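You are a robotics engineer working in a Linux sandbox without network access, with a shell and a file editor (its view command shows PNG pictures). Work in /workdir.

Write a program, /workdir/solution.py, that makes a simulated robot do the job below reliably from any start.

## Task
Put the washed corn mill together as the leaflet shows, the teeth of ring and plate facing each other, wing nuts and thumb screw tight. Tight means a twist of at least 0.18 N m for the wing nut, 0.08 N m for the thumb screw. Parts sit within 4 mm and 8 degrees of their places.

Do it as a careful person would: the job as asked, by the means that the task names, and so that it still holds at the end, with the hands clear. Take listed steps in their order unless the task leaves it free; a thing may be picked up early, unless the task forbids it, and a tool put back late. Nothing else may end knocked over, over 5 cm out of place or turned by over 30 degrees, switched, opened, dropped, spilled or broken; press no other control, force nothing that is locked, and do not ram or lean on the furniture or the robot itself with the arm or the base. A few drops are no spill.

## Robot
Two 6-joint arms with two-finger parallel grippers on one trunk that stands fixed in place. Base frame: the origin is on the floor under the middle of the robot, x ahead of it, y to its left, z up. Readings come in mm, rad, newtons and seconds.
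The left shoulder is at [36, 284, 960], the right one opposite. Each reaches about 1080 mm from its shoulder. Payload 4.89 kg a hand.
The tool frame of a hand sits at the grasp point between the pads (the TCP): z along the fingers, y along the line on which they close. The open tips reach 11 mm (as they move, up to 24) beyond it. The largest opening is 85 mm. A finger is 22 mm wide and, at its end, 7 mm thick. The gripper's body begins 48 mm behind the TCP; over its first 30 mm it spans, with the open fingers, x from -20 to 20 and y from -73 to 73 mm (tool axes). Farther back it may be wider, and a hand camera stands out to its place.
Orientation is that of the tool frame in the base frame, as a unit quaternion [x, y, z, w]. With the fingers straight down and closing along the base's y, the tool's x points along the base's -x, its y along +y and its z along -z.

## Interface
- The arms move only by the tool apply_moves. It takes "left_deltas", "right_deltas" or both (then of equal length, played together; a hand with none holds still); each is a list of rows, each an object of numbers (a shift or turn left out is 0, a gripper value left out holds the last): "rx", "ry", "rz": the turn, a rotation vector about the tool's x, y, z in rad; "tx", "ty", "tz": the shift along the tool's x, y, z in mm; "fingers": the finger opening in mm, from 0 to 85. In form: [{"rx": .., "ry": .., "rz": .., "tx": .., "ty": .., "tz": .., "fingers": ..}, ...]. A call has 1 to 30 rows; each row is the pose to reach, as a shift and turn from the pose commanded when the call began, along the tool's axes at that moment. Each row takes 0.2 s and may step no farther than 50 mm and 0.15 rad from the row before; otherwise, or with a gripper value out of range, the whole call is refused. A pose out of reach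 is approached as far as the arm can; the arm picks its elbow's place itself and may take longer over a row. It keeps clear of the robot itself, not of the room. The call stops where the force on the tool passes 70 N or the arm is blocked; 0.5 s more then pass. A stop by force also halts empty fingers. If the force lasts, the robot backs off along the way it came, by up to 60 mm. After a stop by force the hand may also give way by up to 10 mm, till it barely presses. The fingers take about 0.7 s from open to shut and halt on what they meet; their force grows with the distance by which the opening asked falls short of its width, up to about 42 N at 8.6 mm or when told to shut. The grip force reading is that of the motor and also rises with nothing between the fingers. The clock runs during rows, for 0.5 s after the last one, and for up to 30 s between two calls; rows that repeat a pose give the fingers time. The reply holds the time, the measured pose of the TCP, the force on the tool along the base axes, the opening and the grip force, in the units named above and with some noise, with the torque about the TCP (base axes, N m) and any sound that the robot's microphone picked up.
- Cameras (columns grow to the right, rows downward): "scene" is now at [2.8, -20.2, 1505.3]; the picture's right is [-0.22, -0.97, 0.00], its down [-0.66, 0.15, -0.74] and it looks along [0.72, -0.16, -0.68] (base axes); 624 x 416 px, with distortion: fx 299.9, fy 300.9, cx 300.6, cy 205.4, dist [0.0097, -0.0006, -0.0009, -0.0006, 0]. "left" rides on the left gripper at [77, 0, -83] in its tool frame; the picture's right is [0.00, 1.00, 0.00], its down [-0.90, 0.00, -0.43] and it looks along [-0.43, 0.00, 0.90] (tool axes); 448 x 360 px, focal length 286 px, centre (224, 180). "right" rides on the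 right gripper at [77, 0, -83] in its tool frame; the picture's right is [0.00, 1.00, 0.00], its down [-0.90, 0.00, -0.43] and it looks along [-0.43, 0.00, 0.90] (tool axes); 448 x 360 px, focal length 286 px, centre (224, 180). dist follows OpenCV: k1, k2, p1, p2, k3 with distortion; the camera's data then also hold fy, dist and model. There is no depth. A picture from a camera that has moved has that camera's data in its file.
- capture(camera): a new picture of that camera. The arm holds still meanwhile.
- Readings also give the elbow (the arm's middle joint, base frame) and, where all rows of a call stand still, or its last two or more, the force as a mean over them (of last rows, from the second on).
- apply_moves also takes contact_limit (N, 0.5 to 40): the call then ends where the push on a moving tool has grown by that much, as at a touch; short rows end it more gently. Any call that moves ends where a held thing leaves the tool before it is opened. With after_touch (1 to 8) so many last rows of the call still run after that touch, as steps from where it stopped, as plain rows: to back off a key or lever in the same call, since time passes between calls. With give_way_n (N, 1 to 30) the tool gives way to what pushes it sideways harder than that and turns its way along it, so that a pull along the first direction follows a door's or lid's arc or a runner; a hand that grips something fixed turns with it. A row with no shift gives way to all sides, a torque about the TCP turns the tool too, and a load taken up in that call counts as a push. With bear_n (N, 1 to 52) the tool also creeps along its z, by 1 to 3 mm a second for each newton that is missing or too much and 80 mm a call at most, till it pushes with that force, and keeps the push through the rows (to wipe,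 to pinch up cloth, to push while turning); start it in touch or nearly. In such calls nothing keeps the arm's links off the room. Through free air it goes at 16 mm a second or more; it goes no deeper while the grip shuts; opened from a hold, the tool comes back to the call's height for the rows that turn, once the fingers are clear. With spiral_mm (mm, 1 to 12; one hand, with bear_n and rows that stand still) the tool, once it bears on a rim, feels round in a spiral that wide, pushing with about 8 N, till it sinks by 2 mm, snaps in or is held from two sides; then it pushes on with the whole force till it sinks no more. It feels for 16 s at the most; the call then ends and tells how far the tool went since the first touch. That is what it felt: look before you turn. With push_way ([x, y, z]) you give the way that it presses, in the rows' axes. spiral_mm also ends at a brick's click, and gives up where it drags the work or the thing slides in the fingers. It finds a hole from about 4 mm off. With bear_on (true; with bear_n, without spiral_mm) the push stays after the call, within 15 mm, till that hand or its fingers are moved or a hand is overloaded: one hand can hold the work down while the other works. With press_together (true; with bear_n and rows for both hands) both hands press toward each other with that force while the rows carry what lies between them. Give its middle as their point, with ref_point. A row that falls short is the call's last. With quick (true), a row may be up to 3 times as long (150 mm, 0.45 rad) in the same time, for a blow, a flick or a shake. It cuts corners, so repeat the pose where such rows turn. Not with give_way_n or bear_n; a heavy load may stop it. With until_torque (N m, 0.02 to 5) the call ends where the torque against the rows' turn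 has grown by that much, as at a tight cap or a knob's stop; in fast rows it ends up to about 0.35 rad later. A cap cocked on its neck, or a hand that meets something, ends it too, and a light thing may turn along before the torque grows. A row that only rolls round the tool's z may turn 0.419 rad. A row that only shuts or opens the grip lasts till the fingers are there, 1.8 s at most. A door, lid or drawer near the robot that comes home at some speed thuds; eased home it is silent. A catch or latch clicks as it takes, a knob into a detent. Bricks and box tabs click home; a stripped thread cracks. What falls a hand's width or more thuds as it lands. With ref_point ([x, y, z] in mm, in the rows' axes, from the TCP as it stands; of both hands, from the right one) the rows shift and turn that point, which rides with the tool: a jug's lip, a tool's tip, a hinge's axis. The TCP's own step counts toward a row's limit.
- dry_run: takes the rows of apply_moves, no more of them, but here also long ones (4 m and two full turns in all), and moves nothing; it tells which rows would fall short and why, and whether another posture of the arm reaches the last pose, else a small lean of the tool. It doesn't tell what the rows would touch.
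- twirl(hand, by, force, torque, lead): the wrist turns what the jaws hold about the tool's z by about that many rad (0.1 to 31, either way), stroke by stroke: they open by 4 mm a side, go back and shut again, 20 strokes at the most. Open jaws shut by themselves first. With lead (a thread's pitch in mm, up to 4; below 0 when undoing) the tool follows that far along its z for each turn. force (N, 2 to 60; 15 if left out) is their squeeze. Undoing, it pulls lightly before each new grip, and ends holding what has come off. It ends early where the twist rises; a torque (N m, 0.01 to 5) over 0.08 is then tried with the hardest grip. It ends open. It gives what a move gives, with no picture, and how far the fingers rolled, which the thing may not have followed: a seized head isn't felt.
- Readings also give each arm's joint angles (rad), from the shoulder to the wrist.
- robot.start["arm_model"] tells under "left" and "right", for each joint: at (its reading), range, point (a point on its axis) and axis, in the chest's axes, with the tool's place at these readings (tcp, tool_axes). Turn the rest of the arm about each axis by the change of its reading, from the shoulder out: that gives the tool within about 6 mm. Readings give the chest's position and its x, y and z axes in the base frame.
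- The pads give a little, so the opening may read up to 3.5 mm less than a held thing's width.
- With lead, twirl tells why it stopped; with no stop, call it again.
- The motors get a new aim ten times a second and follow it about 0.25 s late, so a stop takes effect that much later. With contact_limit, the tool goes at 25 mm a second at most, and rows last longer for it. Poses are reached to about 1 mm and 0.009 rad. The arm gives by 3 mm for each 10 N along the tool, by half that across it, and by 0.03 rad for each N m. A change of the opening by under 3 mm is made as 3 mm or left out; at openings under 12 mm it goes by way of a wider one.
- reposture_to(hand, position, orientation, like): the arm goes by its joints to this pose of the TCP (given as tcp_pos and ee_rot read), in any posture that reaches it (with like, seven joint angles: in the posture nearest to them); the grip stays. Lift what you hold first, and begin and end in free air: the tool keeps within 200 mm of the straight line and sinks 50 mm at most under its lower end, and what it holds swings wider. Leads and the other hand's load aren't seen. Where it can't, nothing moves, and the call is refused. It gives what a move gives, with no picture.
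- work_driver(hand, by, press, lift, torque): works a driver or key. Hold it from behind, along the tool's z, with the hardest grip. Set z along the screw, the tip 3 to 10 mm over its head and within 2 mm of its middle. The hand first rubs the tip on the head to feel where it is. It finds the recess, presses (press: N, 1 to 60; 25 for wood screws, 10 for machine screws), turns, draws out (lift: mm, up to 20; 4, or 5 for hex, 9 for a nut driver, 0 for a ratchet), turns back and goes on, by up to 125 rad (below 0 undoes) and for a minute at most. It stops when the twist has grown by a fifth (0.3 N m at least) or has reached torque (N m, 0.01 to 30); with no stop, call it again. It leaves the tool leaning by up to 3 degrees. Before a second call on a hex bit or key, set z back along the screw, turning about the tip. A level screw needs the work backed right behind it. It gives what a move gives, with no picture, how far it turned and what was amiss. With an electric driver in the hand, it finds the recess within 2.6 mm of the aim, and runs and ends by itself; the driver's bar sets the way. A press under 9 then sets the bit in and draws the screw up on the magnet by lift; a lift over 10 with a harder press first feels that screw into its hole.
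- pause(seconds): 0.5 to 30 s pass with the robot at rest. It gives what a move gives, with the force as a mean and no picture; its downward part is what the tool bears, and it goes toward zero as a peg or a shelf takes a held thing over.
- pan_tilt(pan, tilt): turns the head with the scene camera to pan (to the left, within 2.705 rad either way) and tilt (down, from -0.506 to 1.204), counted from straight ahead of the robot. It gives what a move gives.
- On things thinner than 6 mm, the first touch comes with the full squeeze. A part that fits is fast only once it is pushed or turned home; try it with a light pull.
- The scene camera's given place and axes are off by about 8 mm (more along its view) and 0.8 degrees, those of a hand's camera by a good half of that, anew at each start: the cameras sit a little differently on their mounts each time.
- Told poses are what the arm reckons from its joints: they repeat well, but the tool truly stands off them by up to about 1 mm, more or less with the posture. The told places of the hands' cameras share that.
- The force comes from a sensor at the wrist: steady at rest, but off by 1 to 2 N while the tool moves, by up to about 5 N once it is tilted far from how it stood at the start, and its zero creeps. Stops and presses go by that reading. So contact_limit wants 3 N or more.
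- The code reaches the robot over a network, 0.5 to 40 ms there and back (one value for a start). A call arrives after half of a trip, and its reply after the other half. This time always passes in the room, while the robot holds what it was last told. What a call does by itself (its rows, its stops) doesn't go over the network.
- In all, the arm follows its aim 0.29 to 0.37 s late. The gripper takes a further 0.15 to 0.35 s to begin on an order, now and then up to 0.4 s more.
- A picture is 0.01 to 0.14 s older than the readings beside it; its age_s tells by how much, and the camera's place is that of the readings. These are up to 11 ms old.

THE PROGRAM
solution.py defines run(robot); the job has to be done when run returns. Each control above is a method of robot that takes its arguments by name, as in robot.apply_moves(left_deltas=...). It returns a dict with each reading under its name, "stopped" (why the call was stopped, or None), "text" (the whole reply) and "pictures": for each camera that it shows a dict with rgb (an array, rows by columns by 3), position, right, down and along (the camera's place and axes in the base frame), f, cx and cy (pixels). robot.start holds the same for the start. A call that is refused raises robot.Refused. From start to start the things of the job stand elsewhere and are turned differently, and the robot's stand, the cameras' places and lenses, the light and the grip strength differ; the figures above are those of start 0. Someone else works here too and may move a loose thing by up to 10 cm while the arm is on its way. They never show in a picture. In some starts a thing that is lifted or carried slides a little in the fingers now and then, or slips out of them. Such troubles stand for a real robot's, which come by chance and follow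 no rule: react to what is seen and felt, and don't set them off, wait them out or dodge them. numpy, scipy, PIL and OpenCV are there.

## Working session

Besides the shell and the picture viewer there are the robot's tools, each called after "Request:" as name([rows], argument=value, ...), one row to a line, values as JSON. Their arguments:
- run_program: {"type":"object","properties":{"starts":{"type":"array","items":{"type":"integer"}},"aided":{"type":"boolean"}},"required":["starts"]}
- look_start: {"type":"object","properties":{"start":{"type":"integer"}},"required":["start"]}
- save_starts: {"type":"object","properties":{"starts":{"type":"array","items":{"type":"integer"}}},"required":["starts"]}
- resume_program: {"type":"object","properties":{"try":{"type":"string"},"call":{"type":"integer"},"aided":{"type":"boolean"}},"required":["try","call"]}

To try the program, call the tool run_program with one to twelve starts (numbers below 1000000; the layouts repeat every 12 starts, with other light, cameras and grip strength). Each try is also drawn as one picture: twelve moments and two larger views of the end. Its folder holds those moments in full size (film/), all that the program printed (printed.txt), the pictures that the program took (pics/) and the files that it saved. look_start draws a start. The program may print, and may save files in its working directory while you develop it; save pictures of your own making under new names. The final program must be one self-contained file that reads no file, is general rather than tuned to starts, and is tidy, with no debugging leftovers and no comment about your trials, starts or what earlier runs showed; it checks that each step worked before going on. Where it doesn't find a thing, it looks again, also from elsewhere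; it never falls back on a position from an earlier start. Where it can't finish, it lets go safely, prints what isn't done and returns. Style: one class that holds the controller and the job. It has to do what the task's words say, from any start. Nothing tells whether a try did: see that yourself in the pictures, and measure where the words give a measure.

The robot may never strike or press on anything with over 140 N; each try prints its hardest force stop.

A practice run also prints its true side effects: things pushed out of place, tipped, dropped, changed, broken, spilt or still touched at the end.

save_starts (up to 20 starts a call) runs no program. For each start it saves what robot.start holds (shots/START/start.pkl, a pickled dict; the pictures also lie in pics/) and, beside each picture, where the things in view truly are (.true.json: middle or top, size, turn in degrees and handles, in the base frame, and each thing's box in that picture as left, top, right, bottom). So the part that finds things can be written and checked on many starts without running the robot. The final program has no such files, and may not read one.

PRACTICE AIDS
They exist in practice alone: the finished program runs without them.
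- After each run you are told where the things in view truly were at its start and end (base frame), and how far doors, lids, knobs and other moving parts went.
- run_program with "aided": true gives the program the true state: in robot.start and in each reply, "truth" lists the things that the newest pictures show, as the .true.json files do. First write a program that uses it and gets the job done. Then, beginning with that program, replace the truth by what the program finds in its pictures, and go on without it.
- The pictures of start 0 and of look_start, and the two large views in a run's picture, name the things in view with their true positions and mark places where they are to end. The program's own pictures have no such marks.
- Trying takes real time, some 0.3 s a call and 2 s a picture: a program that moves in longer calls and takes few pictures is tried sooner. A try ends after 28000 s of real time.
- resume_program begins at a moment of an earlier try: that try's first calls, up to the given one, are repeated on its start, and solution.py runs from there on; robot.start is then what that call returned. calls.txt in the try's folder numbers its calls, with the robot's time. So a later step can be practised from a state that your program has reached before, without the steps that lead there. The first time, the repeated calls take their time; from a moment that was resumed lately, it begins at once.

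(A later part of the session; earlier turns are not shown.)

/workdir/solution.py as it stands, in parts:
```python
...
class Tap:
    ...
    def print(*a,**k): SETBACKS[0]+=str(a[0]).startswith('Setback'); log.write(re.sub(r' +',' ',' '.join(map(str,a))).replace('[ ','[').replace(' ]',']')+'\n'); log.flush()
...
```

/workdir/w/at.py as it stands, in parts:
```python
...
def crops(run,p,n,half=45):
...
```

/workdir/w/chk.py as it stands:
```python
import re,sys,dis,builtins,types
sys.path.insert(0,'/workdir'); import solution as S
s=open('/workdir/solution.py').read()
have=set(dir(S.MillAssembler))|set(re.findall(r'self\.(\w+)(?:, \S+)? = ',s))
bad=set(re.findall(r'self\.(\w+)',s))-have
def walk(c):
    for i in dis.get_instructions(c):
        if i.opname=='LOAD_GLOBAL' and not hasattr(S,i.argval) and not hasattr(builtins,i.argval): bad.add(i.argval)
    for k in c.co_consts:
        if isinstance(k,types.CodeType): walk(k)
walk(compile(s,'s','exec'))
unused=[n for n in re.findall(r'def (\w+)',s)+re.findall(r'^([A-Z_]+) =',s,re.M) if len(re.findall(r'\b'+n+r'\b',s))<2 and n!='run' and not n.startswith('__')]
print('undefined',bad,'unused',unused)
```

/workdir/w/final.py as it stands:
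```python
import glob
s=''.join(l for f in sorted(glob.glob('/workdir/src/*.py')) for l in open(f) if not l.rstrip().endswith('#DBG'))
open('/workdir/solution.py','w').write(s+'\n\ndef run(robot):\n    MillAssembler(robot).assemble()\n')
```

```bash
cd /workdir; cat src/g_planning.py
```

```text
    # ------------------------------------------------------------------------------- planning

    def seat_of(self, part):
        """A part's seat and the direction out of it."""
        base = self.bench if part.on is None else part.on.pose
        return base @ part.seat, base[:3, :3] @ part.out

    def is_near_seat(self, part):
        if part.pose is None or part.on is not None and not part.on.fitted:
            return False
        seat, out = self.seat_of(part)
        off = (part.pose - seat)[:3, 3]
        aside = norm(off - (off @ out) * out)
        return (aside < max(17, 0.3 * part.kind.shape.radius) and -10 < off @ out < part.clear - 5
                and norm(turn_of(part.pose @ inverse(nearest_alike(part, seat, part.pose)))) < 40 * DEG)

    def source_site(self, part):
        """The site where a part is now. Ways of taking it that are like one that missed cost more."""
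        if self.is_near_seat(part):
            seat, out = self.seat_of(part)
            left_to_go = part.clear - (part.pose - seat)[:3, 3] @ out
            if part.kind.name == "auger":
                out = part.pose[:3, 2]
            site = site_for(part.kind, alike(part.kind, part.pose), left_to_go * out)
        else:
            site = self.lying_site(part.kind, part.pose)
        for miss in part.misses:
            site.costs[:, part.kind.widths[site.grasp_of] == miss.grasp.grip.width] += 1.5
            site.costs[:, site.tools[:, :, 2] @ miss.tool[:3, 2] > np.cos(20 * DEG)] += 2.5
        return site

    def seat_site(self, part):
        """The site where a part belongs."""
        seat, out = self.seat_of(part)
        site = site_for(part.kind, alike(part.kind, seat, part.thread is not None), part.clear * out,
                        (52 if part.thread else 100) * DEG)
        site.gaps[part.kind.rough[site.grasp_of]] = 0
        return site

    def lying_site(self, kind, where):
        """The site where a part lies. Where it lies low, the finger tips should be down as well; from
        above they hardly catch the lower wing of a nut that lies askew."""
        floor = apply(where, kind.shape.corners)[:, 2].min()
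        out = (18 if floor < TABLE_TOP + 30 else 26) * Z - 1.5 * self.bench[:3, 0]
        if kind.name == "crank" and difference(kind, where, self.bench @ STANDS_HOLD["crank"]) < 30:
            out = -38 * self.bench[:3, 1]
        if not lies_low(kind, where):
            return site_for(kind, alike(kind, where), out, floor=self.bench[2, 3])
        poses = [there for axes in ([0], [0, 2]) for there in alike(kind, self.levelled(kind, where, axes))]
        site = site_for(kind, poses, out, floor=self.bench[2, 3])
        site.costs[:, self.bench[2, 3] + site.gaps > floor + 4] += 1.5
        if kind.name == "wing nut" and abs(where[2, 0]) > 0.2:
            site.costs[:, ~kind.rough[site.grasp_of] & (-site.tools[:, 2, 2] > np.cos(35 * DEG))] += 4
        site.gaps[(2 * site.pose_of >= len(poses)) != kind.rough[site.grasp_of]] = 0
        return site

    def levelled(self, kind, where, axes):
        """A nut or screw that lies askew is taken as if some of its axes were level, and it lay a
        little off the table."""
        for axis in axes:
            where = turn(swing(where[:3, axis], where[:3, axis] * (1, 1, 0)), apply(where, 6 * Z)) @ where
        return shift(1.5 * Z) @ set_on_floor(kind, where, self.bench)

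    def posture_at(self, hand, side, tool):
        joints = joints_for(hand, tool, side)
        clear = joints is not None and self.arm_leeway(hand, *arm_chain(hand, joints), margin=4) > 0
        return joints if clear else None

    def ways_out(self, hand, side, tool, opening, least, load=None, left=None, leads=(), widening=0.0,
                 winding=False):
        """Lists of tool poses that lead from a pose into free air, with a load or away from a part
        that is left there (both as points in the tool frame). A way is either a shift and a rise,
        for which leads are further shifts to begin with, or winding. The hand keeps the least
        distance, and more by the widening's share of its way."""
        boxes = hand_boxes(opening, opening)

        def passable(offset):
            there, more = shift(offset) @ tool, widening * min(norm(offset), 80)
            room = min(1 + 0.15 * norm(offset), 4) + more / 2
            return (self.posture_at(hand, side, there) is not None
                    and self.hand_clearance(there, boxes, least + more) >= least + more
                    and (load is None or self.points_clearance(apply(there, load), room) >= room)
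                    and (left is None or gap_to(boxes, left - offset @ tool[:3, :3]) >= 1.5))

        def arrived(offset):
            joints = joints_for(hand, shift(offset) @ tool, side)
            return (self.may_travel(hand, joints, opening, load, TRAVEL_MARGIN + 5)
                    and (left is None or gap_to(boxes, left - offset @ tool[:3, :3]) > TRAVEL_MARGIN + 5))

        homeward = unit((apply(MIRROR[hand], ARM_BASE) - tool[:3, 3]) * (1, 1, 0))
        back, start = -tool[:3, 2], joints_for(hand, tool, side)
        level = unit(back * (1, 1, 0) + 0.01 * homeward)
        up = Z + 0.2 * homeward * (start is None or start[2] < 0.7)
        if winding:
            shifts = winding_path(passable, arrived, unit(up + 0.5 * back))
            if shifts is not None:
                yield [shift(offset) @ tool for offset in shifts]
            return
        sideways = [way * np.cross(Z, homeward) + 10 * homeward + 8 * Z for way in (110, -110)]
        for first in [0 * Z, 30 * back, *leads, 80 * back, 60 * unit(homeward + Z),
                      60 * level + 8 * Z, 130 * level + 16 * Z, 170 * level + 20 * Z, *sideways]:
            count = int(norm(first) / 8)
            if all(passable(first * (n + 1) / count) for n in range(count)):
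                rises = itertools.takewhile(passable, first + np.r_[0:40:8, 40:260:16][:, None] * up)
                top = next(filter(arrived, rises), None)
                if top is not None:
                    yield [shift(first) @ tool, shift(top) @ tool]

    def any_way_out(self, *where, **what):
        return next(self.ways_out(*where, **what), None)

    def best_way_out(self, hand, side, tool, opening, least, load=None, left=None, leads=(), winding=False):
        """The way out that leaves the most room and, with a load, has the least risk; or None."""
        def risk(way):
            risks = self.risk(polyline([tool] + way, 8), load)
            return risks.sum() + 5 * risks[-1]

        if load is not None:
            leads = [*leads] + [length * self.bench[:3, :3] @ direction(azimuth * DEG, 72 * DEG)
                                for azimuth in (0, 90, 135, 180, 225, 270) for length in (45, 85)]
        for widening in (0.09, 0.04, 0.0):
            ways = self.ways_out(hand, side, tool, opening, least, load, left, leads, widening, winding)
            way = next(ways, None) if load is None else min(ways, key=risk, default=None)
            if way is not None:
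                return way
        return None

    def measure_gap(self, site, entry):
        """Finds the room round the hand at an entry. What is nearest also bounds similar entries."""
        grasp = site.kind.grasps[site.grasp_of[entry]]
        boxes = hand_boxes(grasp.grip.width, grasp.grip.width + ROOM_TO_OPEN)
        gap, culprit = self.nearest_to_hand(site.poses[site.pose_of[entry]] @ grasp.tool, boxes, AMPLE_GAP)
        if culprit is not None and gap < site.gaps[entry] - 0.3:
            others = similar_entries(site, entry, [-HAND_LENGTH * Z], 170)
            others = others[(site.gaps[others] >= LEAST_GAP)
                            & (site.kind.widths[site.grasp_of[others]] == grasp.grip.width)]
            local = np.einsum("ij,ijk->ik", culprit - site.tools[others, :, 3], site.tools[others, :, :3])
            site.gaps[others] = np.minimum(site.gaps[others], box_distance(local[:, None], *boxes).min(axis=1))
        site.gaps[entry] = gap
        site.measured.add(entry)

    def check_visit(self, site, index):
        """Notes a visit in its site if the arm can come and go, or else rules out all like it."""
        hand, entry, side = HANDS[index[0]], index[1], SIDES[index[2]]
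        grasp, where = site.kind.grasps[site.grasp_of[entry]], site.poses[site.pose_of[entry]]
        tool, boxes = where @ grasp.tool, hand_boxes(grasp.grip.width, grasp.grip.width)
        visit = SimpleNamespace(hand=hand, side=side, grasp=grasp, tool=tool, pose=where, out=site.out,
                                least=min(float(site.gaps[entry]), 3.0) - 0.3, winding=site.winding,
                                points=apply(grasp.held, site.kind.coarse))
        visit.clearance = site.gaps[entry]  #DBG
        freeing = [tool] + line(tool, shift(site.out) @ tool, 10)
        if any(self.posture_at(hand, side, there) is None for there in freeing):
            site.costs[index[0], similar_entries(site, entry, [-HAND_LENGTH * Z], 12), index[2]] = np.inf
        elif (any(self.hand_clearance(there, boxes, visit.least) < visit.least for there in freeing)
              or not self.find_ways(visit, self.any_way_out)):
            site.costs[index[0], similar_entries(site, entry, [-120 * Z, 60 * Y], 12), index[2]] = np.inf
        else:
            site.visits[index] = visit

    def find_ways(self, visit, way_out):
        """Notes in a visit its ways into free air, with and without the part. Tells if it has both."""
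        freed, width = shift(visit.out) @ visit.tool, visit.grasp.grip.width
        way_out = partial(way_out, visit.hand, visit.side, least=visit.least, winding=visit.winding)
        loaded = way_out(freed, width, load=visit.points, leads=[25 * unit(visit.out)])
        visit.loaded = loaded and [freed] + loaded
        visit.empty = loaded and way_out(visit.tool, width + ROOM_TO_OPEN, left=visit.points)
        return bool(visit.empty)

    def grasp_costs(self, kind, hands):
        return kind.costs + np.float32([[0 if hand in hands else np.inf] for hand in HANDS])

    def plan_carry(self, source, target, hands=None, limit=np.inf):
        """The cheapest pair of visits, with one hand and one grasp, to two sites."""
        kind, checks = source.kind, 0
        for step in itertools.count():
            if step % 100 == 0:
                total = self.grasp_costs(kind, hands or self.hands) + least_costs(source) + least_costs(target)
            hand, grasp = divmod(int(total.argmin()), len(kind.grasps))
            if not total[hand, grasp] < limit or checks > 3000:
                return None
            if not is_sound(kind, kind.grasps[grasp]):
                total[:, grasp] = kind.costs[grasp] = np.inf
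                continue
            (put_cost, put), (take_cost, take) = (best_entry(site, hand, grasp) for site in (target, source))
            bound, total[hand, grasp] = total[hand, grasp], kind.costs[grasp] + put_cost + take_cost
            if total[hand, grasp] > bound + 0.1:
                continue
            waiting = [(site, index) for site, index in ((target, put), (source, take)) if index not in site.visits]
            if not waiting:
                return SimpleNamespace(take=source.visits[take], put=target.visits[put], cost=total[hand, grasp])
            site, index = min(waiting, key=lambda item: item[1][1] in item[0].measured)
            if index[1] in site.measured:
                self.check_visit(site, index)
                checks += 30 if site.winding else 1
            else:
                self.measure_gap(site, index[1])

    def free_spots(self, count=3):
        """Places on the bare table that the hands reach well and that lie far from everything."""
        spots = grid_of(np.arange(-150, 11, 10), np.arange(-440, 291, 10), [0]).reshape(-1, 3)
        spots = apply(self.bench, spots)
        points = np.vstack([self.cloud.data] + [self.sweep_of(part) for part in self.parts
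                                                if part.kind.name == "crank"])
        near, near_tall = (cKDTree(points[points[:, 2] > self.bench[2, 3] + height, :2]).query(spots[:, :2])[0]
                           for height in (0, 25))
        far = np.max([norm(spots - apply(MIRROR[hand], ARM_BASE)) for hand in self.hands], axis=0)
        worth = np.where(near > 30, np.minimum(near, 70) + np.minimum(near_tall, 130) - 0.25 * far, -np.inf)
        chosen = []
        while len(chosen) < count and np.isfinite(worth.max()):
            chosen.append(spots[worth.argmax()])
            worth[norm(spots - chosen[-1]) < 120] = -np.inf
        return chosen

    def sweep_of(self, part):
        """Points that a part passes on its way into its seat."""
        seat, out = self.seat_of(part)
        return np.vstack([apply(seat, part.kind.coarse) + gap * out for gap in np.linspace(0, part.clear, 4)])

    def spare_site(self, kind, up, yaw, spot, lift=0.0):
        """The site where a part lies at a spot of the table, or None if it has no room there."""
        where = resting(kind, up, yaw + turn_of(self.bench)[2], spot, self.bench)
        points = apply(where, kind.coarse)
        to_things = self.cloud.query(points, distance_upper_bound=9)[0].min()
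        if min(to_things, self.room_distance(points + 9 * Z).min()) < 8:
            return None
        return self.lying_site(kind, shift(lift * Z) @ where)

    def stopovers(self, kind, odd_ups):
        """The ways to lay a part on a free spot of the table: for each the side that is up, a cost,
        whether the part will tip over, a function that makes the site, and the site's least costs."""
        lies = [(up, 0.0, 7.0 * (number >= kind.handy)) for number, up in enumerate(kind.rests)]
        lies += [(up, lift, 10 + lift + 10 * min(tipping(kind, turn(swing(up, Z)), rest) for rest in kind.rests))
                 for up in odd_ups for lift in (2.0, 10.0)]
        for (rank, spot), (up, lift, cost) in itertools.product(enumerate(self.free_spots()), lies):
            for yaw in np.arange(1 if kind.round and abs(up[2]) > 0.99 else 12) * 30 * DEG:
                make = partial(self.spare_site, kind, up, yaw, spot, lift)
                site = make()
                if site is not None:
                    yield SimpleNamespace(up=up, cost=cost + 0.5 * rank, tips=lift > 0, make=make,
                                          least=least_costs(site))

    def plan_chain(self, source, target, stops):
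        """The first carry of the cheapest chain from a source by way of stopovers to a target, and
        whether it ends there. Short of the target, a chain may end at a stopover.

        Nodes 0 and 1 are source and target. The carries' costs are lower bounds until planned."""
        own, count = self.grasp_costs(source.kind, self.hands), len(stops) + 2
        least = np.array([own, own] + [stop.least for stop in stops])
        arriving = CARRY_COST + np.array([np.inf, 0] + [stop.cost for stop in stops])
        ending = np.array([np.inf, 0] + [0 if target is None else unfinished(source, stop.up) for stop in stops])
        costs, sites, plans = np.zeros((count, count)), {0: source, 1: target}, {}
        costs[[False, True] + [stop.tips or target is None for stop in stops]] = np.inf
        changed = range(count)
        for _ in range(150):
            for node in set(changed) & set(sites):
                least[node] = np.inf if sites[node] is None else least_costs(sites[node])
            for node in changed:
                mine = least[node] + self.grasp_costs(source.kind, self.hands)
                usable = np.isfinite(mine)
                bounds = (least[:, usable] + mine[usable]).min(axis=1, initial=np.inf)
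                costs[node], costs[:, node] = np.maximum(costs[node], bounds), np.maximum(costs[:, node], bounds)
            totals, before = dijkstra(costs + arriving, indices=0, return_predecessors=True)
            chain = [int((totals + ending).argmin())]
            if np.isinf((totals + ending).min()):
                break
            while chain[0] != 0:
                chain.insert(0, int(before[chain[0]]))
            waiting = [pair for pair in itertools.pairwise(chain) if pair not in plans]
            if not waiting:
                print("  chain", _, " >> ".join(tellp(plans[pair]) for pair in itertools.pairwise(chain)), chain)  #DBG
                return plans[0, chain[1]], chain[1] == 1
            changed = min(waiting, key=min)
            sites = {node: sites[node] if node in sites else stops[node - 2].make() for node in (0, 1, *changed)}
            limit = costs[changed] + 4
            plan = self.plan_carry(*(sites[node] for node in changed), limit=limit)
            if plan is None:
                costs[changed] = limit + 2
            else:
                plans[changed], costs[changed] = plan, plan.cost
        print("  no chain", _)  #DBG
        firsts = [(plan.cost + arriving[to], plan, to == 1) for (start, to), plan in plans.items() if start == 0]
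        return min(firsts, key=by_score, default=(0, None, False))[1:]

    def plan_move(self, part, aside):
        """The best next carry for a part, and whether it ends at the seat."""
        source, target = self.source_site(part), None if aside else self.seat_site(part)
        if self.plan_carry(source, source) is None:
            source = self.source_site(part)
            source.winding, source.out = True, source.out if self.is_near_seat(part) else 6 * Z
            if self.plan_carry(source, source) is None:
                return None, False
        direct = target and self.plan_carry(source, target, limit=AWKWARD)
        if direct:
            print("  plan", tellp(direct))  #DBG
            return direct, True
        stops = list(self.stopovers(part.kind, [part.pose[2, :3], *part.kind.brinks]))
        return self.plan_chain(source, target, stops)

    def hindrance(self, part):
        """The neighbour without which a hand could get at a part, if there is one. A crank that
        isn't screwed on yet may have to come off again."""
        middle = apply(part.pose, part.kind.shape.middle)
        gaps = [(norm(apply(loose.pose, loose.kind.coarse) - middle).min(), loose)
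                for loose in self.loose_parts(but=part)]
        near = [loose for gap, loose in sorted(gaps, key=by_score) if gap < 130]
        if part.thread and part.on and part.on.fitted and any(part is loose for loose in self.in_the_way(part.on)):
            near.append(part.on)
        for gone in [[loose] for loose in near] + [near] * (len(near) > 1):
            self.map_obstacles(part, *gone)
            source = self.source_site(part)
            if self.plan_carry(source, source):
                return gone[0]
        return None

    def openness(self, point):
        """How well hands can get at something that lies at a point."""
        local = apply(inverse(self.bench), point)
        floors = np.transpose(FLOORS, (2, 0, 1))[..., :2]
        return (min(self.tall_things.query(point[:2])[0], 70) - 0.8 * max(local[0] + 90, 0)
                + min(np.abs(box_distance(local[:2], *floors)).min(), 35)
                - max(box_distance(local[:2], *SAFE_AREA), 0))

    def slides(self, part):
        """The shifts by which a part could slide over the table, the most useful one first."""
        points, middle = apply(part.pose, part.kind.coarse), apply(part.pose, part.kind.shape.middle)
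        points = points[points[:, 2] > points[:, 2].min() + 5]
        room, found = self.points_clearance(points, 3) - 0.5, []
        for azimuth in np.arange(0, 360, 15) * DEG:
            heading = self.bench[:3, :3] @ direction(azimuth, np.pi / 2)
            run = 0
            while run < 60 and self.points_clearance(points + (run + 5) * heading, 3) > room:
                run += 5
            for length in {run, min(run, 30)} if run >= 15 else ():
                gain = np.mean([self.openness(middle + share * length * heading) for share in (1, 1, 2)])
                found.append((gain - self.openness(middle), length * heading))
        return [slide for gain, slide in sorted(found, key=by_score, reverse=True) if gain > -15]

    def pushers(self, part, spot, twist):
        """Hands, wrist sides and tool poses with shut fingers down at a spot where a part lies, the
        most upright first. The hand is rolled by the twist and any number of quarter turns."""
        floor, corners = apply(part.pose, part.kind.shape.corners)[:, 2].min(), corners_of(*SHUT_HAND)
        for lean, hand, swerve, roll, side in itertools.product(
                PUSH_LEANS, self.hands, range(-105, 106, 15), twist + np.arange(4) * np.pi / 2, SIDES):
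            homeward = apply(MIRROR[hand], ARM_BASE) - spot
            back = direction(np.arctan2(homeward[1], homeward[0]) + swerve * DEG, lean * DEG)
            tool = frame(-back, np.cross(back, Z), spot + (tip_reach(0) - 6) * back) @ turn(roll * Z)
            tool[2, 3] += floor + 2.5 - apply(tool, corners)[:, 2].min()
            if self.posture_at(hand, side, tool) is not None:
                yield hand, side, tool

    def push_with(self, hand, side, tool, points, slide):
        """The push by which shut fingers, coming along a line through a pose, slide a part that is given
        by its points; None if they would only graze it or have no room."""
        def is_free(there):
            return (self.hand_clearance(there, SHUT_HAND, 1) >= 1
                    and self.posture_at(hand, side, there) is not None)

        offsets = np.arange(-120, 1, 3)[:, None] * unit(slide)
        local = apply(inverse(tool), points - offsets[:, None])
        pads = SHUT_HAND[0][PADS].min(axis=0), SHUT_HAND[1][PADS].max(axis=0)
        biting = np.nonzero(box_distance(local, *pads).min(axis=1) < -3)[0]
        if not len(biting):
            return None
        end = shift(offsets[biting[0]] + slide - 3 * unit(slide)) @ tool
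        if not is_free(end) or not is_free(shift(-slide) @ end):
            return None
        clear = next((n for n in range(biting[0], 0, -1) if gap_to(SHUT_HAND, local[n]) > 3), 0)
        start = shift(offsets[clear]) @ tool
        if gap_to(SHUT_HAND, local[clear]) <= 3 or not all(map(is_free, line(end, start, 8)[::-1])):
            return None
        way_in, way_out = (self.any_way_out(hand, side, there, 0, 0.7, left=local[clear])
                           for there in (start, shift(slide) @ start))
        if not (way_in and way_out):
            return None
        print("  push", hand, side, slide, tool[:3, 2])  #DBG
        return SimpleNamespace(hand=hand, side=side, way_in=way_in[::-1] + [start], end=end,
                               way_out=[shift(slide) @ start] + way_out)

    def plan_push(self, part):
        """How shut fingers can push a part that no hand can grip toward the open table, at its middle
        or else anywhere."""
        points, slides = apply(part.pose, part.kind.coarse), self.slides(part)
        spot, twist = apply(part.pose, part.kind.shape.middle), 0.0
        for _ in range(8):
            for slide, pusher in itertools.product(slides, self.pushers(part, spot, twist)):
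                push = self.push_with(*pusher, points[::len(points) // 150], slide)
                if push is not None:
                    return push
            spot, twist = self.random.choice(points), self.random.uniform(0, np.pi / 2)
        raise Setback(f"there is no way to take hold of the {part.kind.name}")
```

```bash
cd /workdir; python w/final.py; python w/chk.py; awk 'length>120' solution.py | wc -l; grep -c DBG solution.py; wc -l solution.py; grep -n "print(\|open(\|import " solution.py; cp solution.py w/final_v3.py; python -c "print([n%12 for n in (120000,130009,140006,150003,160000,170009,180006,190003,200000,210009,220006,230003)])"; df -h /workdir | tail -1; du -sh runs
```

```text
undefined set() unused []
0
0
2874 solution.py
13:import heapq
14:import itertools
15:from functools import partial
16:from types import SimpleNamespace
18:import cv2
19:import numpy as np
20:from scipy.ndimage import gaussian_filter
21:from scipy.sparse.csgraph import dijkstra
22:from scipy.spatial import ConvexHull, cKDTree
23:from scipy.spatial.transform import Rotation
2843:            print(f"Setback: {error}.")
2870:        print("Not done: " + ", ".join(names) if names else "The mill is put together.")
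[0, 1, 2, 3, 4, 5, 6, 7, 8, 9, 10, 11]
/dev/vda        252G  5.5G   76G   7% /
4.0G	runs
```

Request:
run_program(starts=[120000,130009,140006,150003,160000,170009])

```text
start 120000: the program ran to its end; ended at 2162 s after 880 calls; force stops 0; side effects: none; picture: runs/044_start120000/film.png
truly, at the start (base frame, mm): feed auger middle [774.0, 169.0, 756.0], turned 88.0 degrees; grinding ring middle [673.0, -9.0, 777.0], turned -90.0 degrees; grinding plate middle [889.0, 70.0, 754.0], turned 106.0 degrees; brass collar middle [649.0, -161.0, 759.0], turned -79.0 degrees; yoke middle [863.0, 186.0, 758.0], turned 142.0 degrees; nylon spacer middle [1014.0, -107.0, 753.0], turned 3.0 degrees; crank middle [925.0, -359.0, 830.0], turned -90.0 degrees; hopper middle [777.0, -514.0, 778.0], turned -175.0 degrees; wooden hopper lid middle [864.0, -239.0, 757.0], turned 17.0 degrees; small enamel cup middle [769.0, -7.0, 757.0], turned -33.0 degrees; wing nut middle [716.0, -281.0, 747.0], turned -5.0 degrees; wing nut middle [872.0, -399.0, 747.0], turned 33.0 degrees; thumb screw middle [937.0, -430.0, 746.0], turned 126.0 degrees
truly, at the end (base frame, mm): feed auger middle [880.0, -78.0, 889.0], turned -90.0 degrees; grinding ring middle [880.0, -27.0, 889.0], turned -90.0 degrees; grinding plate middle [880.0, -11.0, 889.0], turned -90.0 degrees; brass collar middle [880.0, 6.0, 888.0], turned -90.0 degrees; yoke middle [880.0, 42.0, 884.0], turned -90.0 degrees; crank middle [879.0, -187.0, 845.0], turned -91.0 degrees; hopper middle [880.0, -76.0, 954.0], turned -7.0 degrees; wooden hopper lid middle [879.0, -76.0, 1002.0], turned -42.0 degrees; small enamel cup middle [881.0, -9.0, 769.0], turned 39.0 degrees; wing nut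 middle [932.0, 28.0, 886.0], turned 78.0 degrees; wing nut middle [828.0, 28.0, 886.0], turned 49.0 degrees; thumb screw middle [880.0, -158.0, 919.0], turned 94.0 degrees
Setback: the wing nut seems to have been moved.
Setback: the yoke is no longer where it was.
Setback: the wing nut slipped out of the fingers.
The mill is put together.

start 130009: the program ran to its end; ended at 2083 s after 881 calls; force stops 0; side effects: none; picture: runs/044_start130009/film.png
truly, at the start (base frame, mm): feed auger middle [676.0, 335.0, 764.0], turned -90.0 degrees; grinding ring middle [673.0, 191.0, 777.0], turned -90.0 degrees; grinding plate middle [653.0, -95.0, 757.0], turned -3.0 degrees; brass collar middle [744.0, 15.0, 751.0], turned -14.0 degrees; yoke middle [882.0, 390.0, 758.0], turned 117.0 degrees; nylon spacer middle [747.0, 368.0, 753.0], turned -175.0 degrees; crank middle [925.0, -159.0, 830.0], turned -90.0 degrees; hopper middle [833.0, -215.0, 778.0], turned -96.0 degrees; wooden hopper lid middle [935.0, 0.0, 757.0], turned 108.0 degrees; small enamel cup middle [774.0, 251.0, 757.0], turned -86.0 degrees; wing nut middle [745.0, 165.0, 747.0], turned -64.0 degrees; wing nut middle [631.0, -243.0, 747.0], turned 172.0 degrees; thumb screw middle [730.0, -123.0, 746.0], turned 42.0 degrees
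truly, at the end (base frame, mm): feed auger middle [880.0, 120.0, 889.0], turned -90.0 degrees; grinding ring middle [880.0, 173.0, 889.0], turned -90.0 degrees; grinding plate middle [880.0, 187.0, 888.0], turned -90.0 degrees; brass collar middle [880.0, 205.0, 888.0], turned -90.0 degrees; yoke middle [880.0, 241.0, 884.0], turned -90.0 degrees; nylon spacer middle [880.0, 59.0, 889.0], turned -90.0 degrees; crank middle [882.0, 13.0, 845.0], turned -91.0 degrees; hopper middle [879.0, 125.0, 954.0], turned -9.0 degrees; wooden hopper lid middle [880.0, 124.0, 1002.0], turned 96.0 degrees; small enamel cup middle [881.0, 191.0, 769.0], turned -11.0 degrees; wing nut middle [828.0, 228.0, 886.0], turned 70.0 degrees; wing nut middle [932.0, 228.0, 886.0], turned -98.0 degrees; thumb screw middle [879.0, 42.0, 919.0], turned 94.0 degrees
Setback: the wing nut has slid too far in the fingers.
Setback: the cup seems to have been moved.
Setback: the lid seems to have been moved.
Setback: the thumb screw slipped out of the fingers.
The mill is put together.

start 140006: the program ran to its end; ended at 1811 s after 781 calls; force stops 0; side effects: none; picture: runs/044_start140006/film.png
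truly, at the start (base frame, mm): feed auger middle [676.0, -65.0, 764.0], turned -90.0 degrees; grinding ring middle [673.0, -209.0, 777.0], turned -90.0 degrees; grinding plate middle [713.0, -331.0, 756.0], turned 180.0 degrees; brass collar middle [749.0, -146.0, 751.0], turned 13.0 degrees; yoke middle [877.0, -26.0, 758.0], turned 124.0 degrees; nylon spacer middle [790.0, -207.0, 753.0], turned -160.0 degrees; crank middle [925.0, -559.0, 830.0], turned -90.0 degrees; hopper middle [767.0, -593.0, 778.0], turned -107.0 degrees; wooden hopper lid middle [856.0, -445.0, 757.0], turned -90.0 degrees; small enamel cup middle [740.0, -37.0, 757.0], turned -14.0 degrees; wing nut middle [939.0, -462.0, 747.0], turned 86.0 degrees; wing nut middle [942.0, -422.0, 747.0], turned -168.0 degrees; thumb screw middle [870.0, -588.0, 746.0], turned 46.0 degrees
truly, at the end (base frame, mm): grinding ring middle [880.0, -226.0, 889.0], turned -90.0 degrees; grinding plate middle [880.0, -212.0, 888.0], turned -90.0 degrees; yoke middle [880.0, -159.0, 884.0], turned -90.0 degrees; crank middle [880.0, -387.0, 845.0], turned -90.0 degrees; hopper middle [879.0, -275.0, 954.0], turned -34.0 degrees; wooden hopper lid middle [880.0, -275.0, 1002.0], turned -135.0 degrees; small enamel cup middle [881.0, -208.0, 769.0], turned -12.0 degrees; wing nut middle [828.0, -172.0, 886.0], turned 51.0 degrees; wing nut middle [932.0, -172.0, 886.0], turned 33.0 degrees
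The mill is put together.

start 150003: the program ran to its end; ended at 2229 s after 908 calls; force stops 0; side effects: none; picture: runs/044_start150003/film.png
truly, at the start (base frame, mm): feed auger middle [704.0, -54.0, 764.0], turned 175.0 degrees; grinding ring middle [673.0, -109.0, 777.0], turned -90.0 degrees; grinding plate middle [673.0, 70.0, 776.0], turned -173.0 degrees; brass collar middle [604.0, 39.0, 750.0], turned -58.0 degrees; yoke middle [780.0, 121.0, 758.0], turned 54.0 degrees; nylon spacer middle [628.0, -222.0, 753.0], turned 106.0 degrees; crank middle [925.0, -459.0, 830.0], turned -90.0 degrees; hopper middle [741.0, -451.0, 778.0], turned 108.0 degrees; wooden hopper lid middle [868.0, -310.0, 757.0], turned 180.0 degrees; small enamel cup middle [947.0, -19.0, 757.0], turned -98.0 degrees; wing nut middle [617.0, -167.0, 747.0], turned -133.0 degrees; wing nut middle [722.0, -217.0, 747.0], turned 128.0 degrees
truly, at the end (base frame, mm): grinding ring middle [880.0, -126.0, 889.0], turned -90.0 degrees; grinding plate middle [880.0, -112.0, 888.0], turned -90.0 degrees; brass collar middle [880.0, -94.0, 888.0], turned -90.0 degrees; yoke middle [880.0, -58.0, 884.0], turned -90.0 degrees; crank middle [880.0, -287.0, 845.0], turned -89.0 degrees; hopper middle [880.0, -175.0, 954.0], turned -131.0 degrees; wooden hopper lid middle [880.0, -175.0, 1002.0], turned -146.0 degrees; small enamel cup middle [880.0, -109.0, 769.0], turned -85.0 degrees; wing nut middle [932.0, -72.0, 886.0], turned 54.0 degrees; wing nut middle [828.0, -72.0, 886.0], turned 89.0 degrees; thumb screw middle [880.0, -258.0, 919.0], turned 91.0 degrees
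Setback: the auger slipped out of the fingers.
Setback: the plate seems to have been moved.
The mill is put together.

start 160000: the program ran to its end; ended at 1617 s after 741 calls; force stops 0; side effects: none; picture: runs/044_start160000/film.png
truly, at the start (base frame, mm): feed auger middle [351.0, 564.0, 764.0], turned -49.0 degrees; grinding ring middle [517.0, 435.0, 777.0], turned -45.0 degrees; grinding plate middle [639.0, 337.0, 759.0], turned -50.0 degrees; brass collar middle [548.0, 528.0, 751.0], turned -11.0 degrees; yoke middle [611.0, 724.0, 758.0], turned 85.0 degrees; nylon spacer middle [865.0, 213.0, 753.0], turned 70.0 degrees; crank middle [943.0, 365.0, 830.0], turned -45.0 degrees; hopper middle [841.0, 491.0, 778.0], turned -54.0 degrees; wooden hopper lid middle [760.0, 364.0, 757.0], turned -89.0 degrees; small enamel cup middle [488.0, 587.0, 757.0], turned -35.0 degrees; wing nut middle [647.0, 419.0, 747.0], turned -52.0 degrees; wing nut middle [578.0, 359.0, 755.0], turned -96.0 degrees; thumb screw middle [794.0, 122.0, 746.0], turned -51.0 degrees
truly, at the end (base frame, mm): grinding ring middle [676.0, 568.0, 889.0], turned -45.0 degrees; grinding plate middle [666.0, 579.0, 888.0], turned -45.0 degrees; brass collar middle [653.0, 591.0, 888.0], turned -45.0 degrees; yoke middle [629.0, 617.0, 884.0], turned -45.0 degrees; crank middle [790.0, 455.0, 845.0], turned -45.0 degrees; hopper middle [710.0, 535.0, 954.0], turned 30.0 degrees; wooden hopper lid middle [709.0, 535.0, 1002.0], turned -31.0 degrees; small enamel cup middle [663.0, 581.0, 769.0], turned 100.0 degrees; wing nut middle [674.0, 644.0, 886.0], turned -54.0 degrees; wing nut middle [601.0, 570.0, 886.0], turned 135.0 degrees; thumb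 screw middle [769.0, 475.0, 919.0], turned 137.0 degrees
The mill is put together.

start 170009: the program ran to its end; ended at 1790 s after 731 calls; force stops 0; side effects: none; picture: runs/044_start170009/film.png
truly, at the start (base frame, mm): feed auger middle [676.0, 135.0, 764.0], turned -90.0 degrees; grinding ring middle [673.0, -9.0, 777.0], turned -90.0 degrees; grinding plate middle [995.0, -241.0, 749.0], turned 51.0 degrees; brass collar middle [626.0, 25.0, 751.0], turned -15.0 degrees; yoke middle [893.0, 220.0, 758.0], turned 59.0 degrees; nylon spacer middle [981.0, -335.0, 753.0], turned 22.0 degrees; crank middle [925.0, -359.0, 830.0], turned -90.0 degrees; hopper middle [767.0, -426.0, 778.0], turned -166.0 degrees; wooden hopper lid middle [766.0, -220.0, 757.0], turned 71.0 degrees; small enamel cup middle [795.0, 105.0, 757.0], turned 13.0 degrees; wing nut middle [619.0, -139.0, 747.0], turned -90.0 degrees; wing nut middle [628.0, -300.0, 747.0], turned 44.0 degrees; thumb screw middle [679.0, -94.0, 757.0], turned 29.0 degrees
truly, at the end (base frame, mm): grinding ring middle [880.0, -27.0, 889.0], turned -90.0 degrees; grinding plate middle [880.0, -13.0, 888.0], turned -91.0 degrees; brass collar middle [880.0, 5.0, 888.0], turned -90.0 degrees; yoke middle [880.0, 41.0, 884.0], turned -90.0 degrees; crank middle [880.0, -187.0, 845.0], turned -90.0 degrees; hopper middle [879.0, -76.0, 954.0], turned 0.0 degrees; wooden hopper lid middle [879.0, -75.0, 1002.0], turned -34.0 degrees; small enamel cup middle [881.0, -9.0, 769.0], turned -47.0 degrees; wing nut middle [932.0, 28.0, 886.0], turned 99.0 degrees; wing nut middle [828.0, 28.0, 886.0], turned 88.0 degrees; thumb screw middle [879.0, -158.0, 919.0], turned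 91.0 degrees
The mill is put together.
```

```bash
cd /workdir; cat w/at.py; cat w/cl.py; ls runs/044_start140006 | head -20; ls runs/044_start140006/film
```

```text
# at.py RUN x y z [n] : last n hand pictures that show a base-frame point from near by -> w/a.png
import sys,glob,json,numpy as np,cv2
def crops(run,p,n,half=45):
    out=[]
    for f in sorted(glob.glob(f'/workdir/runs/{run}/pics/*.json'),key=lambda f:int(f.split('/')[-1].split('_')[0])):
        d=json.load(open(f)); v=np.array([d['right'],d['down'],d['along']])@(np.array(p)-d['position'])
        if not 100<v[2]<330: continue
        u=v[:2]/v[2]*d['f']+(d['cx'],d['cy'])
        if 30<u[0]<418 and 30<u[1]<260:
            im=cv2.getRectSubPix(cv2.imread(f[:-4]+'png'),(2*half,2*half),tuple(map(float,u)))
            im=cv2.resize((255*(im/255.)**.7).astype(np.uint8),(225,225),interpolation=cv2.INTER_CUBIC)
            cv2.putText(im,f.split('/')[-1][:-5],(3,14),0,.45,(0,255,255)); out.append(im)
    out=out[-n:]
    return out+[0*out[0]]*(n-len(out))
if __name__=='__main__':
    cv2.imwrite('/workdir/w/a.png',np.hstack(crops(sys.argv[1],list(map(float,sys.argv[2:5])),5)))
import pickle,sys,glob
def calls(r):
    d=glob.glob(f'/workdir/runs/{r}*')[0]; out=[]
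    with open(d+'/calls.pkl','rb') as f:
        while True:
            try: out.append(pickle.load(f))
            except EOFError: return out
calls.txt
film
film.png
pics
printed.txt
solution.py
00_0s.png
01_31s.png
02_93s.png
03_176s.png
04_300s.png
05_422s.png
06_656s.png
07_907s.png
08_1128s.png
09_1321s.png
10_1627s.png
11_1811s.png
```

```bash
cd /workdir; cat > w/sp.py <<'E'
# sp.py RUN : last pictures that show the spacer/crank hub of each start -> w/a.png
import sys,glob,numpy as np,cv2
sys.path.insert(0,'/workdir/w'); from at import crops
rows=[]
for d in sorted(glob.glob(f'/workdir/runs/{sys.argv[1]}_*')):
    r=d.split('/')[-1]; k=int(r.split('start')[1])%12
    p=(762,482,898) if k==4 else (880,-148+{1:200,2:-200,3:-100,9:-100,10:-100,11:-100}.get(k,0),898)
    row=np.hstack(crops(r,p,5)); cv2.putText(row,r,(3,218),0,.5,(0,0,255)); rows.append(row)
cv2.imwrite('/workdir/w/a.png',cv2.resize(np.vstack(rows),None,fx=.85,fy=.85,interpolation=cv2.INTER_AREA))
E
python w/sp.py 044
```

```text
(no output)
```

View /workdir/w/a.png

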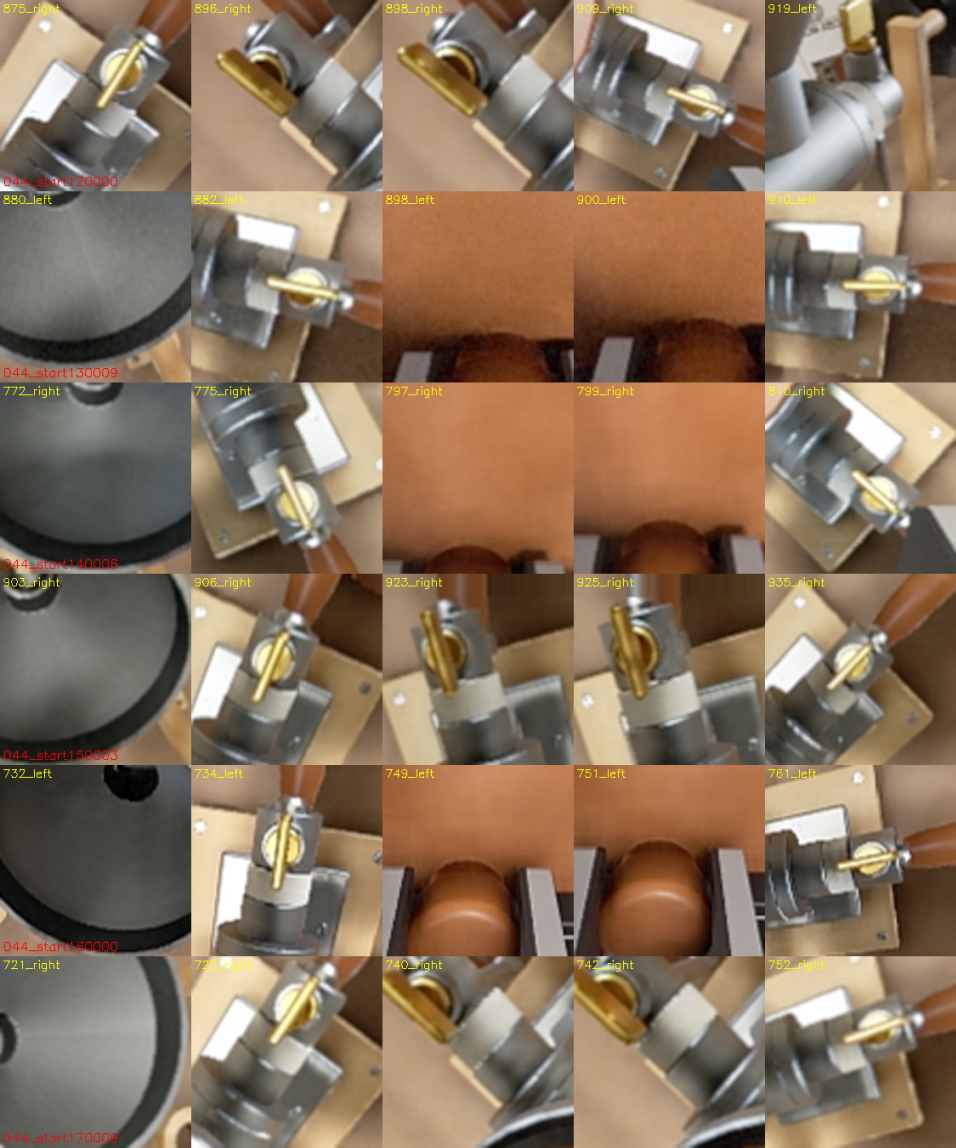

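Request:
run_program(starts=[180006,190003,200000,210009,220006,230003])

```text
start 180006: the program ran to its end; ended at 2005 s after 842 calls; force stops 0; side effects: none; picture: runs/045_start180006/film.png
truly, at the start (base frame, mm): feed auger middle [827.0, 288.0, 756.0], turned 178.0 degrees; grinding ring middle [673.0, -9.0, 777.0], turned -90.0 degrees; grinding plate middle [881.0, 90.0, 749.0], turned -90.0 degrees; brass collar middle [751.0, 90.0, 751.0], turned 23.0 degrees; yoke middle [846.0, 174.0, 758.0], turned 84.0 degrees; nylon spacer middle [863.0, -342.0, 753.0], turned -106.0 degrees; crank middle [925.0, -359.0, 830.0], turned -90.0 degrees; hopper middle [753.0, -394.0, 778.0], turned -2.0 degrees; wooden hopper lid middle [925.0, -210.0, 757.0], turned 25.0 degrees; small enamel cup middle [780.0, 14.0, 757.0], turned -81.0 degrees; wing nut middle [981.0, -354.0, 747.0], turned 63.0 degrees; thumb screw middle [772.0, -253.0, 746.0], turned -61.0 degrees
truly, at the end (base frame, mm): grinding ring middle [880.0, -26.0, 889.0], turned -90.0 degrees; grinding plate middle [880.0, -12.0, 888.0], turned -90.0 degrees; yoke middle [880.0, 41.0, 884.0], turned -90.0 degrees; crank middle [881.0, -187.0, 845.0], turned -89.0 degrees; hopper middle [880.0, -75.0, 954.0], turned 166.0 degrees; wooden hopper lid middle [881.0, -75.0, 1002.0], turned -81.0 degrees; small enamel cup middle [879.0, -9.0, 769.0], turned -20.0 degrees; wing nut middle [932.0, 28.0, 886.0], turned 80.0 degrees; wing nut middle [828.0, 28.0, 886.0], turned 165.0 degrees
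Setback: the spacer seems to have been moved.
Setback: the wing nut slipped out of the fingers.
The mill is put together.

start 190003: the program ran to its end; ended at 1831 s after 779 calls; force stops 0; side effects: none; picture: runs/045_start190003/film.png
truly, at the start (base frame, mm): feed auger middle [676.0, 135.0, 764.0], turned -90.0 degrees; grinding ring middle [673.0, -9.0, 777.0], turned -90.0 degrees; grinding plate middle [673.0, -123.0, 760.0], turned -100.0 degrees; brass collar middle [782.0, -153.0, 751.0], turned -129.0 degrees; yoke middle [933.0, 167.0, 758.0], turned -149.0 degrees; nylon spacer middle [671.0, -309.0, 761.0], turned -79.0 degrees; crank middle [925.0, -359.0, 830.0], turned -90.0 degrees; hopper middle [785.0, -491.0, 778.0], turned 164.0 degrees; wooden hopper lid middle [925.0, -213.0, 757.0], turned 147.0 degrees; small enamel cup middle [771.0, 128.0, 757.0], turned 158.0 degrees; wing nut middle [794.0, 29.0, 747.0], turned 90.0 degrees; wing nut middle [670.0, -415.0, 747.0], turned 152.0 degrees; thumb screw middle [677.0, -261.0, 754.0], turned -161.0 degrees
truly, at the end (base frame, mm): grinding ring middle [880.0, -27.0, 889.0], turned -90.0 degrees; grinding plate middle [880.0, -13.0, 888.0], turned -90.0 degrees; brass collar middle [880.0, 4.0, 888.0], turned 90.0 degrees; yoke middle [880.0, 41.0, 884.0], turned -90.0 degrees; nylon spacer middle [880.0, -141.0, 889.0], turned -90.0 degrees; crank middle [880.0, -187.0, 845.0], turned -89.0 degrees; hopper middle [880.0, -76.0, 954.0], turned -34.0 degrees; wooden hopper lid middle [880.0, -77.0, 1002.0], turned 133.0 degrees; small enamel cup middle [881.0, -10.0, 769.0], turned 84.0 degrees; wing nut middle [828.0, 28.0, 886.0], turned 89.0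 degrees; wing nut middle [932.0, 28.0, 886.0], turned 67.0 degrees; thumb screw middle [880.0, -158.0, 919.0], turned 91.0 degrees
Setback: the yoke is no longer where it was.
Setback: the lid seems to have been moved.
The mill is put together.

start 200000: the program ran to its end; ended at 1835 s after 764 calls; force stops 0; side effects: none; picture: runs/045_start200000/film.png
truly, at the start (base frame, mm): feed auger middle [676.0, 135.0, 764.0], turned -90.0 degrees; grinding ring middle [673.0, -9.0, 777.0], turned -90.0 degrees; grinding plate middle [766.0, -55.0, 749.0], turned -7.0 degrees; brass collar middle [724.0, 23.0, 751.0], turned 89.0 degrees; yoke middle [1028.0, 43.0, 758.0], turned 71.0 degrees; nylon spacer middle [680.0, -313.0, 761.0], turned -66.0 degrees; crank middle [925.0, -359.0, 830.0], turned -90.0 degrees; hopper middle [716.0, -456.0, 778.0], turned -3.0 degrees; wooden hopper lid middle [845.0, -211.0, 757.0], turned 92.0 degrees; small enamel cup middle [760.0, 142.0, 757.0], turned 3.0 degrees; wing nut middle [750.0, -374.0, 747.0], turned 8.0 degrees; wing nut middle [674.0, -231.0, 755.0], turned -86.0 degrees; thumb screw middle [735.0, -243.0, 746.0], turned -166.0 degrees; new brass impeller middle [700.0, 430.0, 752.0], turned -90.0 degrees; scrap tray middle [820.0, 390.0, 751.0], turned -90.0 degrees; knurled impeller nut middle [678.0, 540.0, 747.0], turned -90.0 degrees
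truly, at the end (base frame, mm): feed auger middle [880.0, -81.0, 889.0], turned -90.0 degrees; grinding ring middle [880.0, -27.0, 889.0], turned -90.0 degrees; grinding plate middle [880.0, -14.0, 889.0], turned -90.0 degrees; brass collar middle [881.0, 3.0, 888.0], turned -90.0 degrees; yoke middle [880.0, 41.0, 884.0], turned -90.0 degrees; crank middle [881.0, -187.0, 845.0], turned -91.0 degrees; hopper middle [880.0, -76.0, 954.0], turned 160.0 degrees; wooden hopper lid middle [881.0, -75.0, 1002.0], turned 108.0 degrees; small enamel cup middle [881.0, -9.0, 769.0], turned -73.0 degrees; wing nut middle [828.0, 28.0, 886.0], turned 89.0 degrees; wing nut middle [932.0, 28.0, 886.0], turned 97.0 degrees; thumb screw middle [879.0, -158.0, 919.0], turned 91.0 degrees
The mill is put together.

start 210009: the program ran to its end; ended at 1930 s after 876 calls; force stops 0; side effects: none; picture: runs/045_start210009/film.png
truly, at the start (base frame, mm): feed auger middle [676.0, 35.0, 764.0], turned -90.0 degrees; grinding ring middle [673.0, -109.0, 777.0], turned -90.0 degrees; grinding plate middle [800.0, -22.0, 768.0], turned 54.0 degrees; brass collar middle [621.0, -200.0, 751.0], turned -15.0 degrees; yoke middle [814.0, 131.0, 758.0], turned -100.0 degrees; nylon spacer middle [880.0, -313.0, 753.0], turned 74.0 degrees; crank middle [925.0, -459.0, 830.0], turned -90.0 degrees; hopper middle [649.0, -548.0, 778.0], turned 140.0 degrees; wooden hopper lid middle [756.0, -333.0, 758.0], turned -143.0 degrees; small enamel cup middle [808.0, 44.0, 757.0], turned -1.0 degrees; wing nut middle [888.0, -381.0, 747.0], turned -152.0 degrees; wing nut middle [803.0, -200.0, 749.0], turned 47.0 degrees; thumb screw middle [814.0, -546.0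, 746.0], turned -56.0 degrees
truly, at the end (base frame, mm): feed auger middle [880.0, -179.0, 889.0], turned -90.0 degrees; grinding ring middle [880.0, -126.0, 889.0], turned -90.0 degrees; grinding plate middle [880.0, -112.0, 888.0], turned -90.0 degrees; brass collar middle [880.0, -94.0, 888.0], turned 90.0 degrees; yoke middle [880.0, -58.0, 884.0], turned -90.0 degrees; nylon spacer middle [880.0, -241.0, 889.0], turned -90.0 degrees; crank middle [880.0, -287.0, 845.0], turned -90.0 degrees; hopper middle [880.0, -175.0, 954.0], turned -97.0 degrees; wooden hopper lid middle [879.0, -175.0, 1002.0], turned -56.0 degrees; small enamel cup middle [881.0, -109.0, 769.0], turned -62.0 degrees; wing nut middle [932.0, -72.0, 886.0], turned 160.0 degrees; wing nut middle [828.0, -72.0, 886.0], turned 89.0 degrees; thumb screw middle [880.0, -258.0, 919.0], turned 96.0 degrees
Setback: the collar slipped out of the fingers.
Setback: the wing nut slipped out of the fingers.
The mill is put together.

start 220006: the program ran to its end; ended at 1892 s after 792 calls; force stops 0; side effects: none; picture: runs/045_start220006/film.png
truly, at the start (base frame, mm): feed auger middle [652.0, 105.0, 764.0], turned 68.0 degrees; grinding ring middle [673.0, -109.0, 777.0], turned -90.0 degrees; grinding plate middle [979.0, -293.0, 749.0], turned 148.0 degrees; brass collar middle [689.0, -371.0, 759.0], turned -100.0 degrees; yoke middle [777.0, 79.0, 758.0], turned -154.0 degrees; nylon spacer middle [737.0, -423.0, 753.0], turned 3.0 degrees; crank middle [925.0, -459.0, 830.0], turned -90.0 degrees; hopper middle [833.0, -517.0, 778.0], turned -67.0 degrees; wooden hopper lid middle [839.0, -303.0, 757.0], turned 172.0 degrees; small enamel cup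 middle [885.0, 117.0, 757.0], turned 13.0 degrees; wing nut middle [647.0, -310.0, 755.0], turned 132.0 degrees; wing nut middle [707.0, -158.0, 755.0], turned 111.0 degrees; thumb screw middle [645.0, -546.0, 746.0], turned 94.0 degrees
truly, at the end (base frame, mm): grinding ring middle [880.0, -126.0, 889.0], turned -90.0 degrees; grinding plate middle [880.0, -112.0, 888.0], turned -90.0 degrees; brass collar middle [880.0, -95.0, 888.0], turned 90.0 degrees; yoke middle [880.0, -58.0, 884.0], turned -90.0 degrees; nylon spacer middle [880.0, -241.0, 889.0], turned -90.0 degrees; crank middle [880.0, -287.0, 845.0], turned -90.0 degrees; hopper middle [879.0, -175.0, 954.0], turned 52.0 degrees; wooden hopper lid middle [879.0, -175.0, 1002.0], turned 97.0 degrees; small enamel cup middle [880.0, -110.0, 769.0], turned -15.0 degrees; wing nut middle [932.0, -72.0, 886.0], turned 100.0 degrees; wing nut middle [828.0, -72.0, 886.0], turned 54.0 degrees; thumb screw middle [880.0, -258.0, 919.0], turned 89.0 degrees
Setback: the crank seems to have been moved.
The mill is put together.

start 230003: the program ran to its end; ended at 2212 s after 945 calls; force stops 0; side effects: none; picture: runs/045_start230003/film.png
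truly, at the start (base frame, mm): feed auger middle [739.0, -54.0, 757.0], turned -178.0 degrees; grinding ring middle [673.0, -109.0, 777.0], turned -90.0 degrees; grinding plate middle [1019.0, -293.0, 749.0], turned -37.0 degrees; brass collar middle [781.0, -132.0, 751.0], turned 76.0 degrees; yoke middle [889.0, 20.0, 758.0], turned 81.0 degrees; nylon spacer middle [744.0, -167.0, 753.0], turned 79.0 degrees; crank middle [925.0, -459.0, 830.0], turned -90.0 degrees; hopper middle [672.0, -531.0, 778.0], turned 169.0 degrees; wooden hopper lid middle [897.0, -303.0, 757.0], turned -86.0 degrees; small enamel cup middle [736.0, 129.0, 757.0], turned 19.0 degrees; wing nut middle [731.0, -222.0, 747.0], turned 29.0 degrees; wing nut middle [799.0, -271.0, 747.0], turned 70.0 degrees; thumb screw middle [754.0, -389.0, 746.0], turned 55.0 degrees
truly, at the end (base frame, mm): feed auger middle [880.0, -179.0, 889.0], turned -90.0 degrees; grinding ring middle [880.0, -126.0, 889.0], turned -90.0 degrees; grinding plate middle [880.0, -112.0, 888.0], turned -90.0 degrees; brass collar middle [880.0, -95.0, 888.0], turned -90.0 degrees; yoke middle [881.0, -59.0, 884.0], turned -90.0 degrees; nylon spacer middle [880.0, -241.0, 889.0], turned -90.0 degrees; crank middle [880.0, -287.0, 845.0], turned -91.0 degrees; hopper middle [880.0, -175.0, 954.0], turned -70.0 degrees; wooden hopper lid middle [881.0, -176.0, 1003.0], turned -60.0 degrees; small enamel cup middle [880.0, -110.0, 769.0], turned 2.0 degrees; wing nut middle [932.0, -72.0, 886.0], turned 97.0 degrees; wing nut middle [828.0, -72.0, 886.0], turned 48.0 degrees; thumb screw middle [880.0, -258.0, 919.0], turned 91.0 degrees
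Setback: the fingers did not close well on the wing nut.
Setback: the fingers did not close well on the wing nut.
The mill is put together.
```

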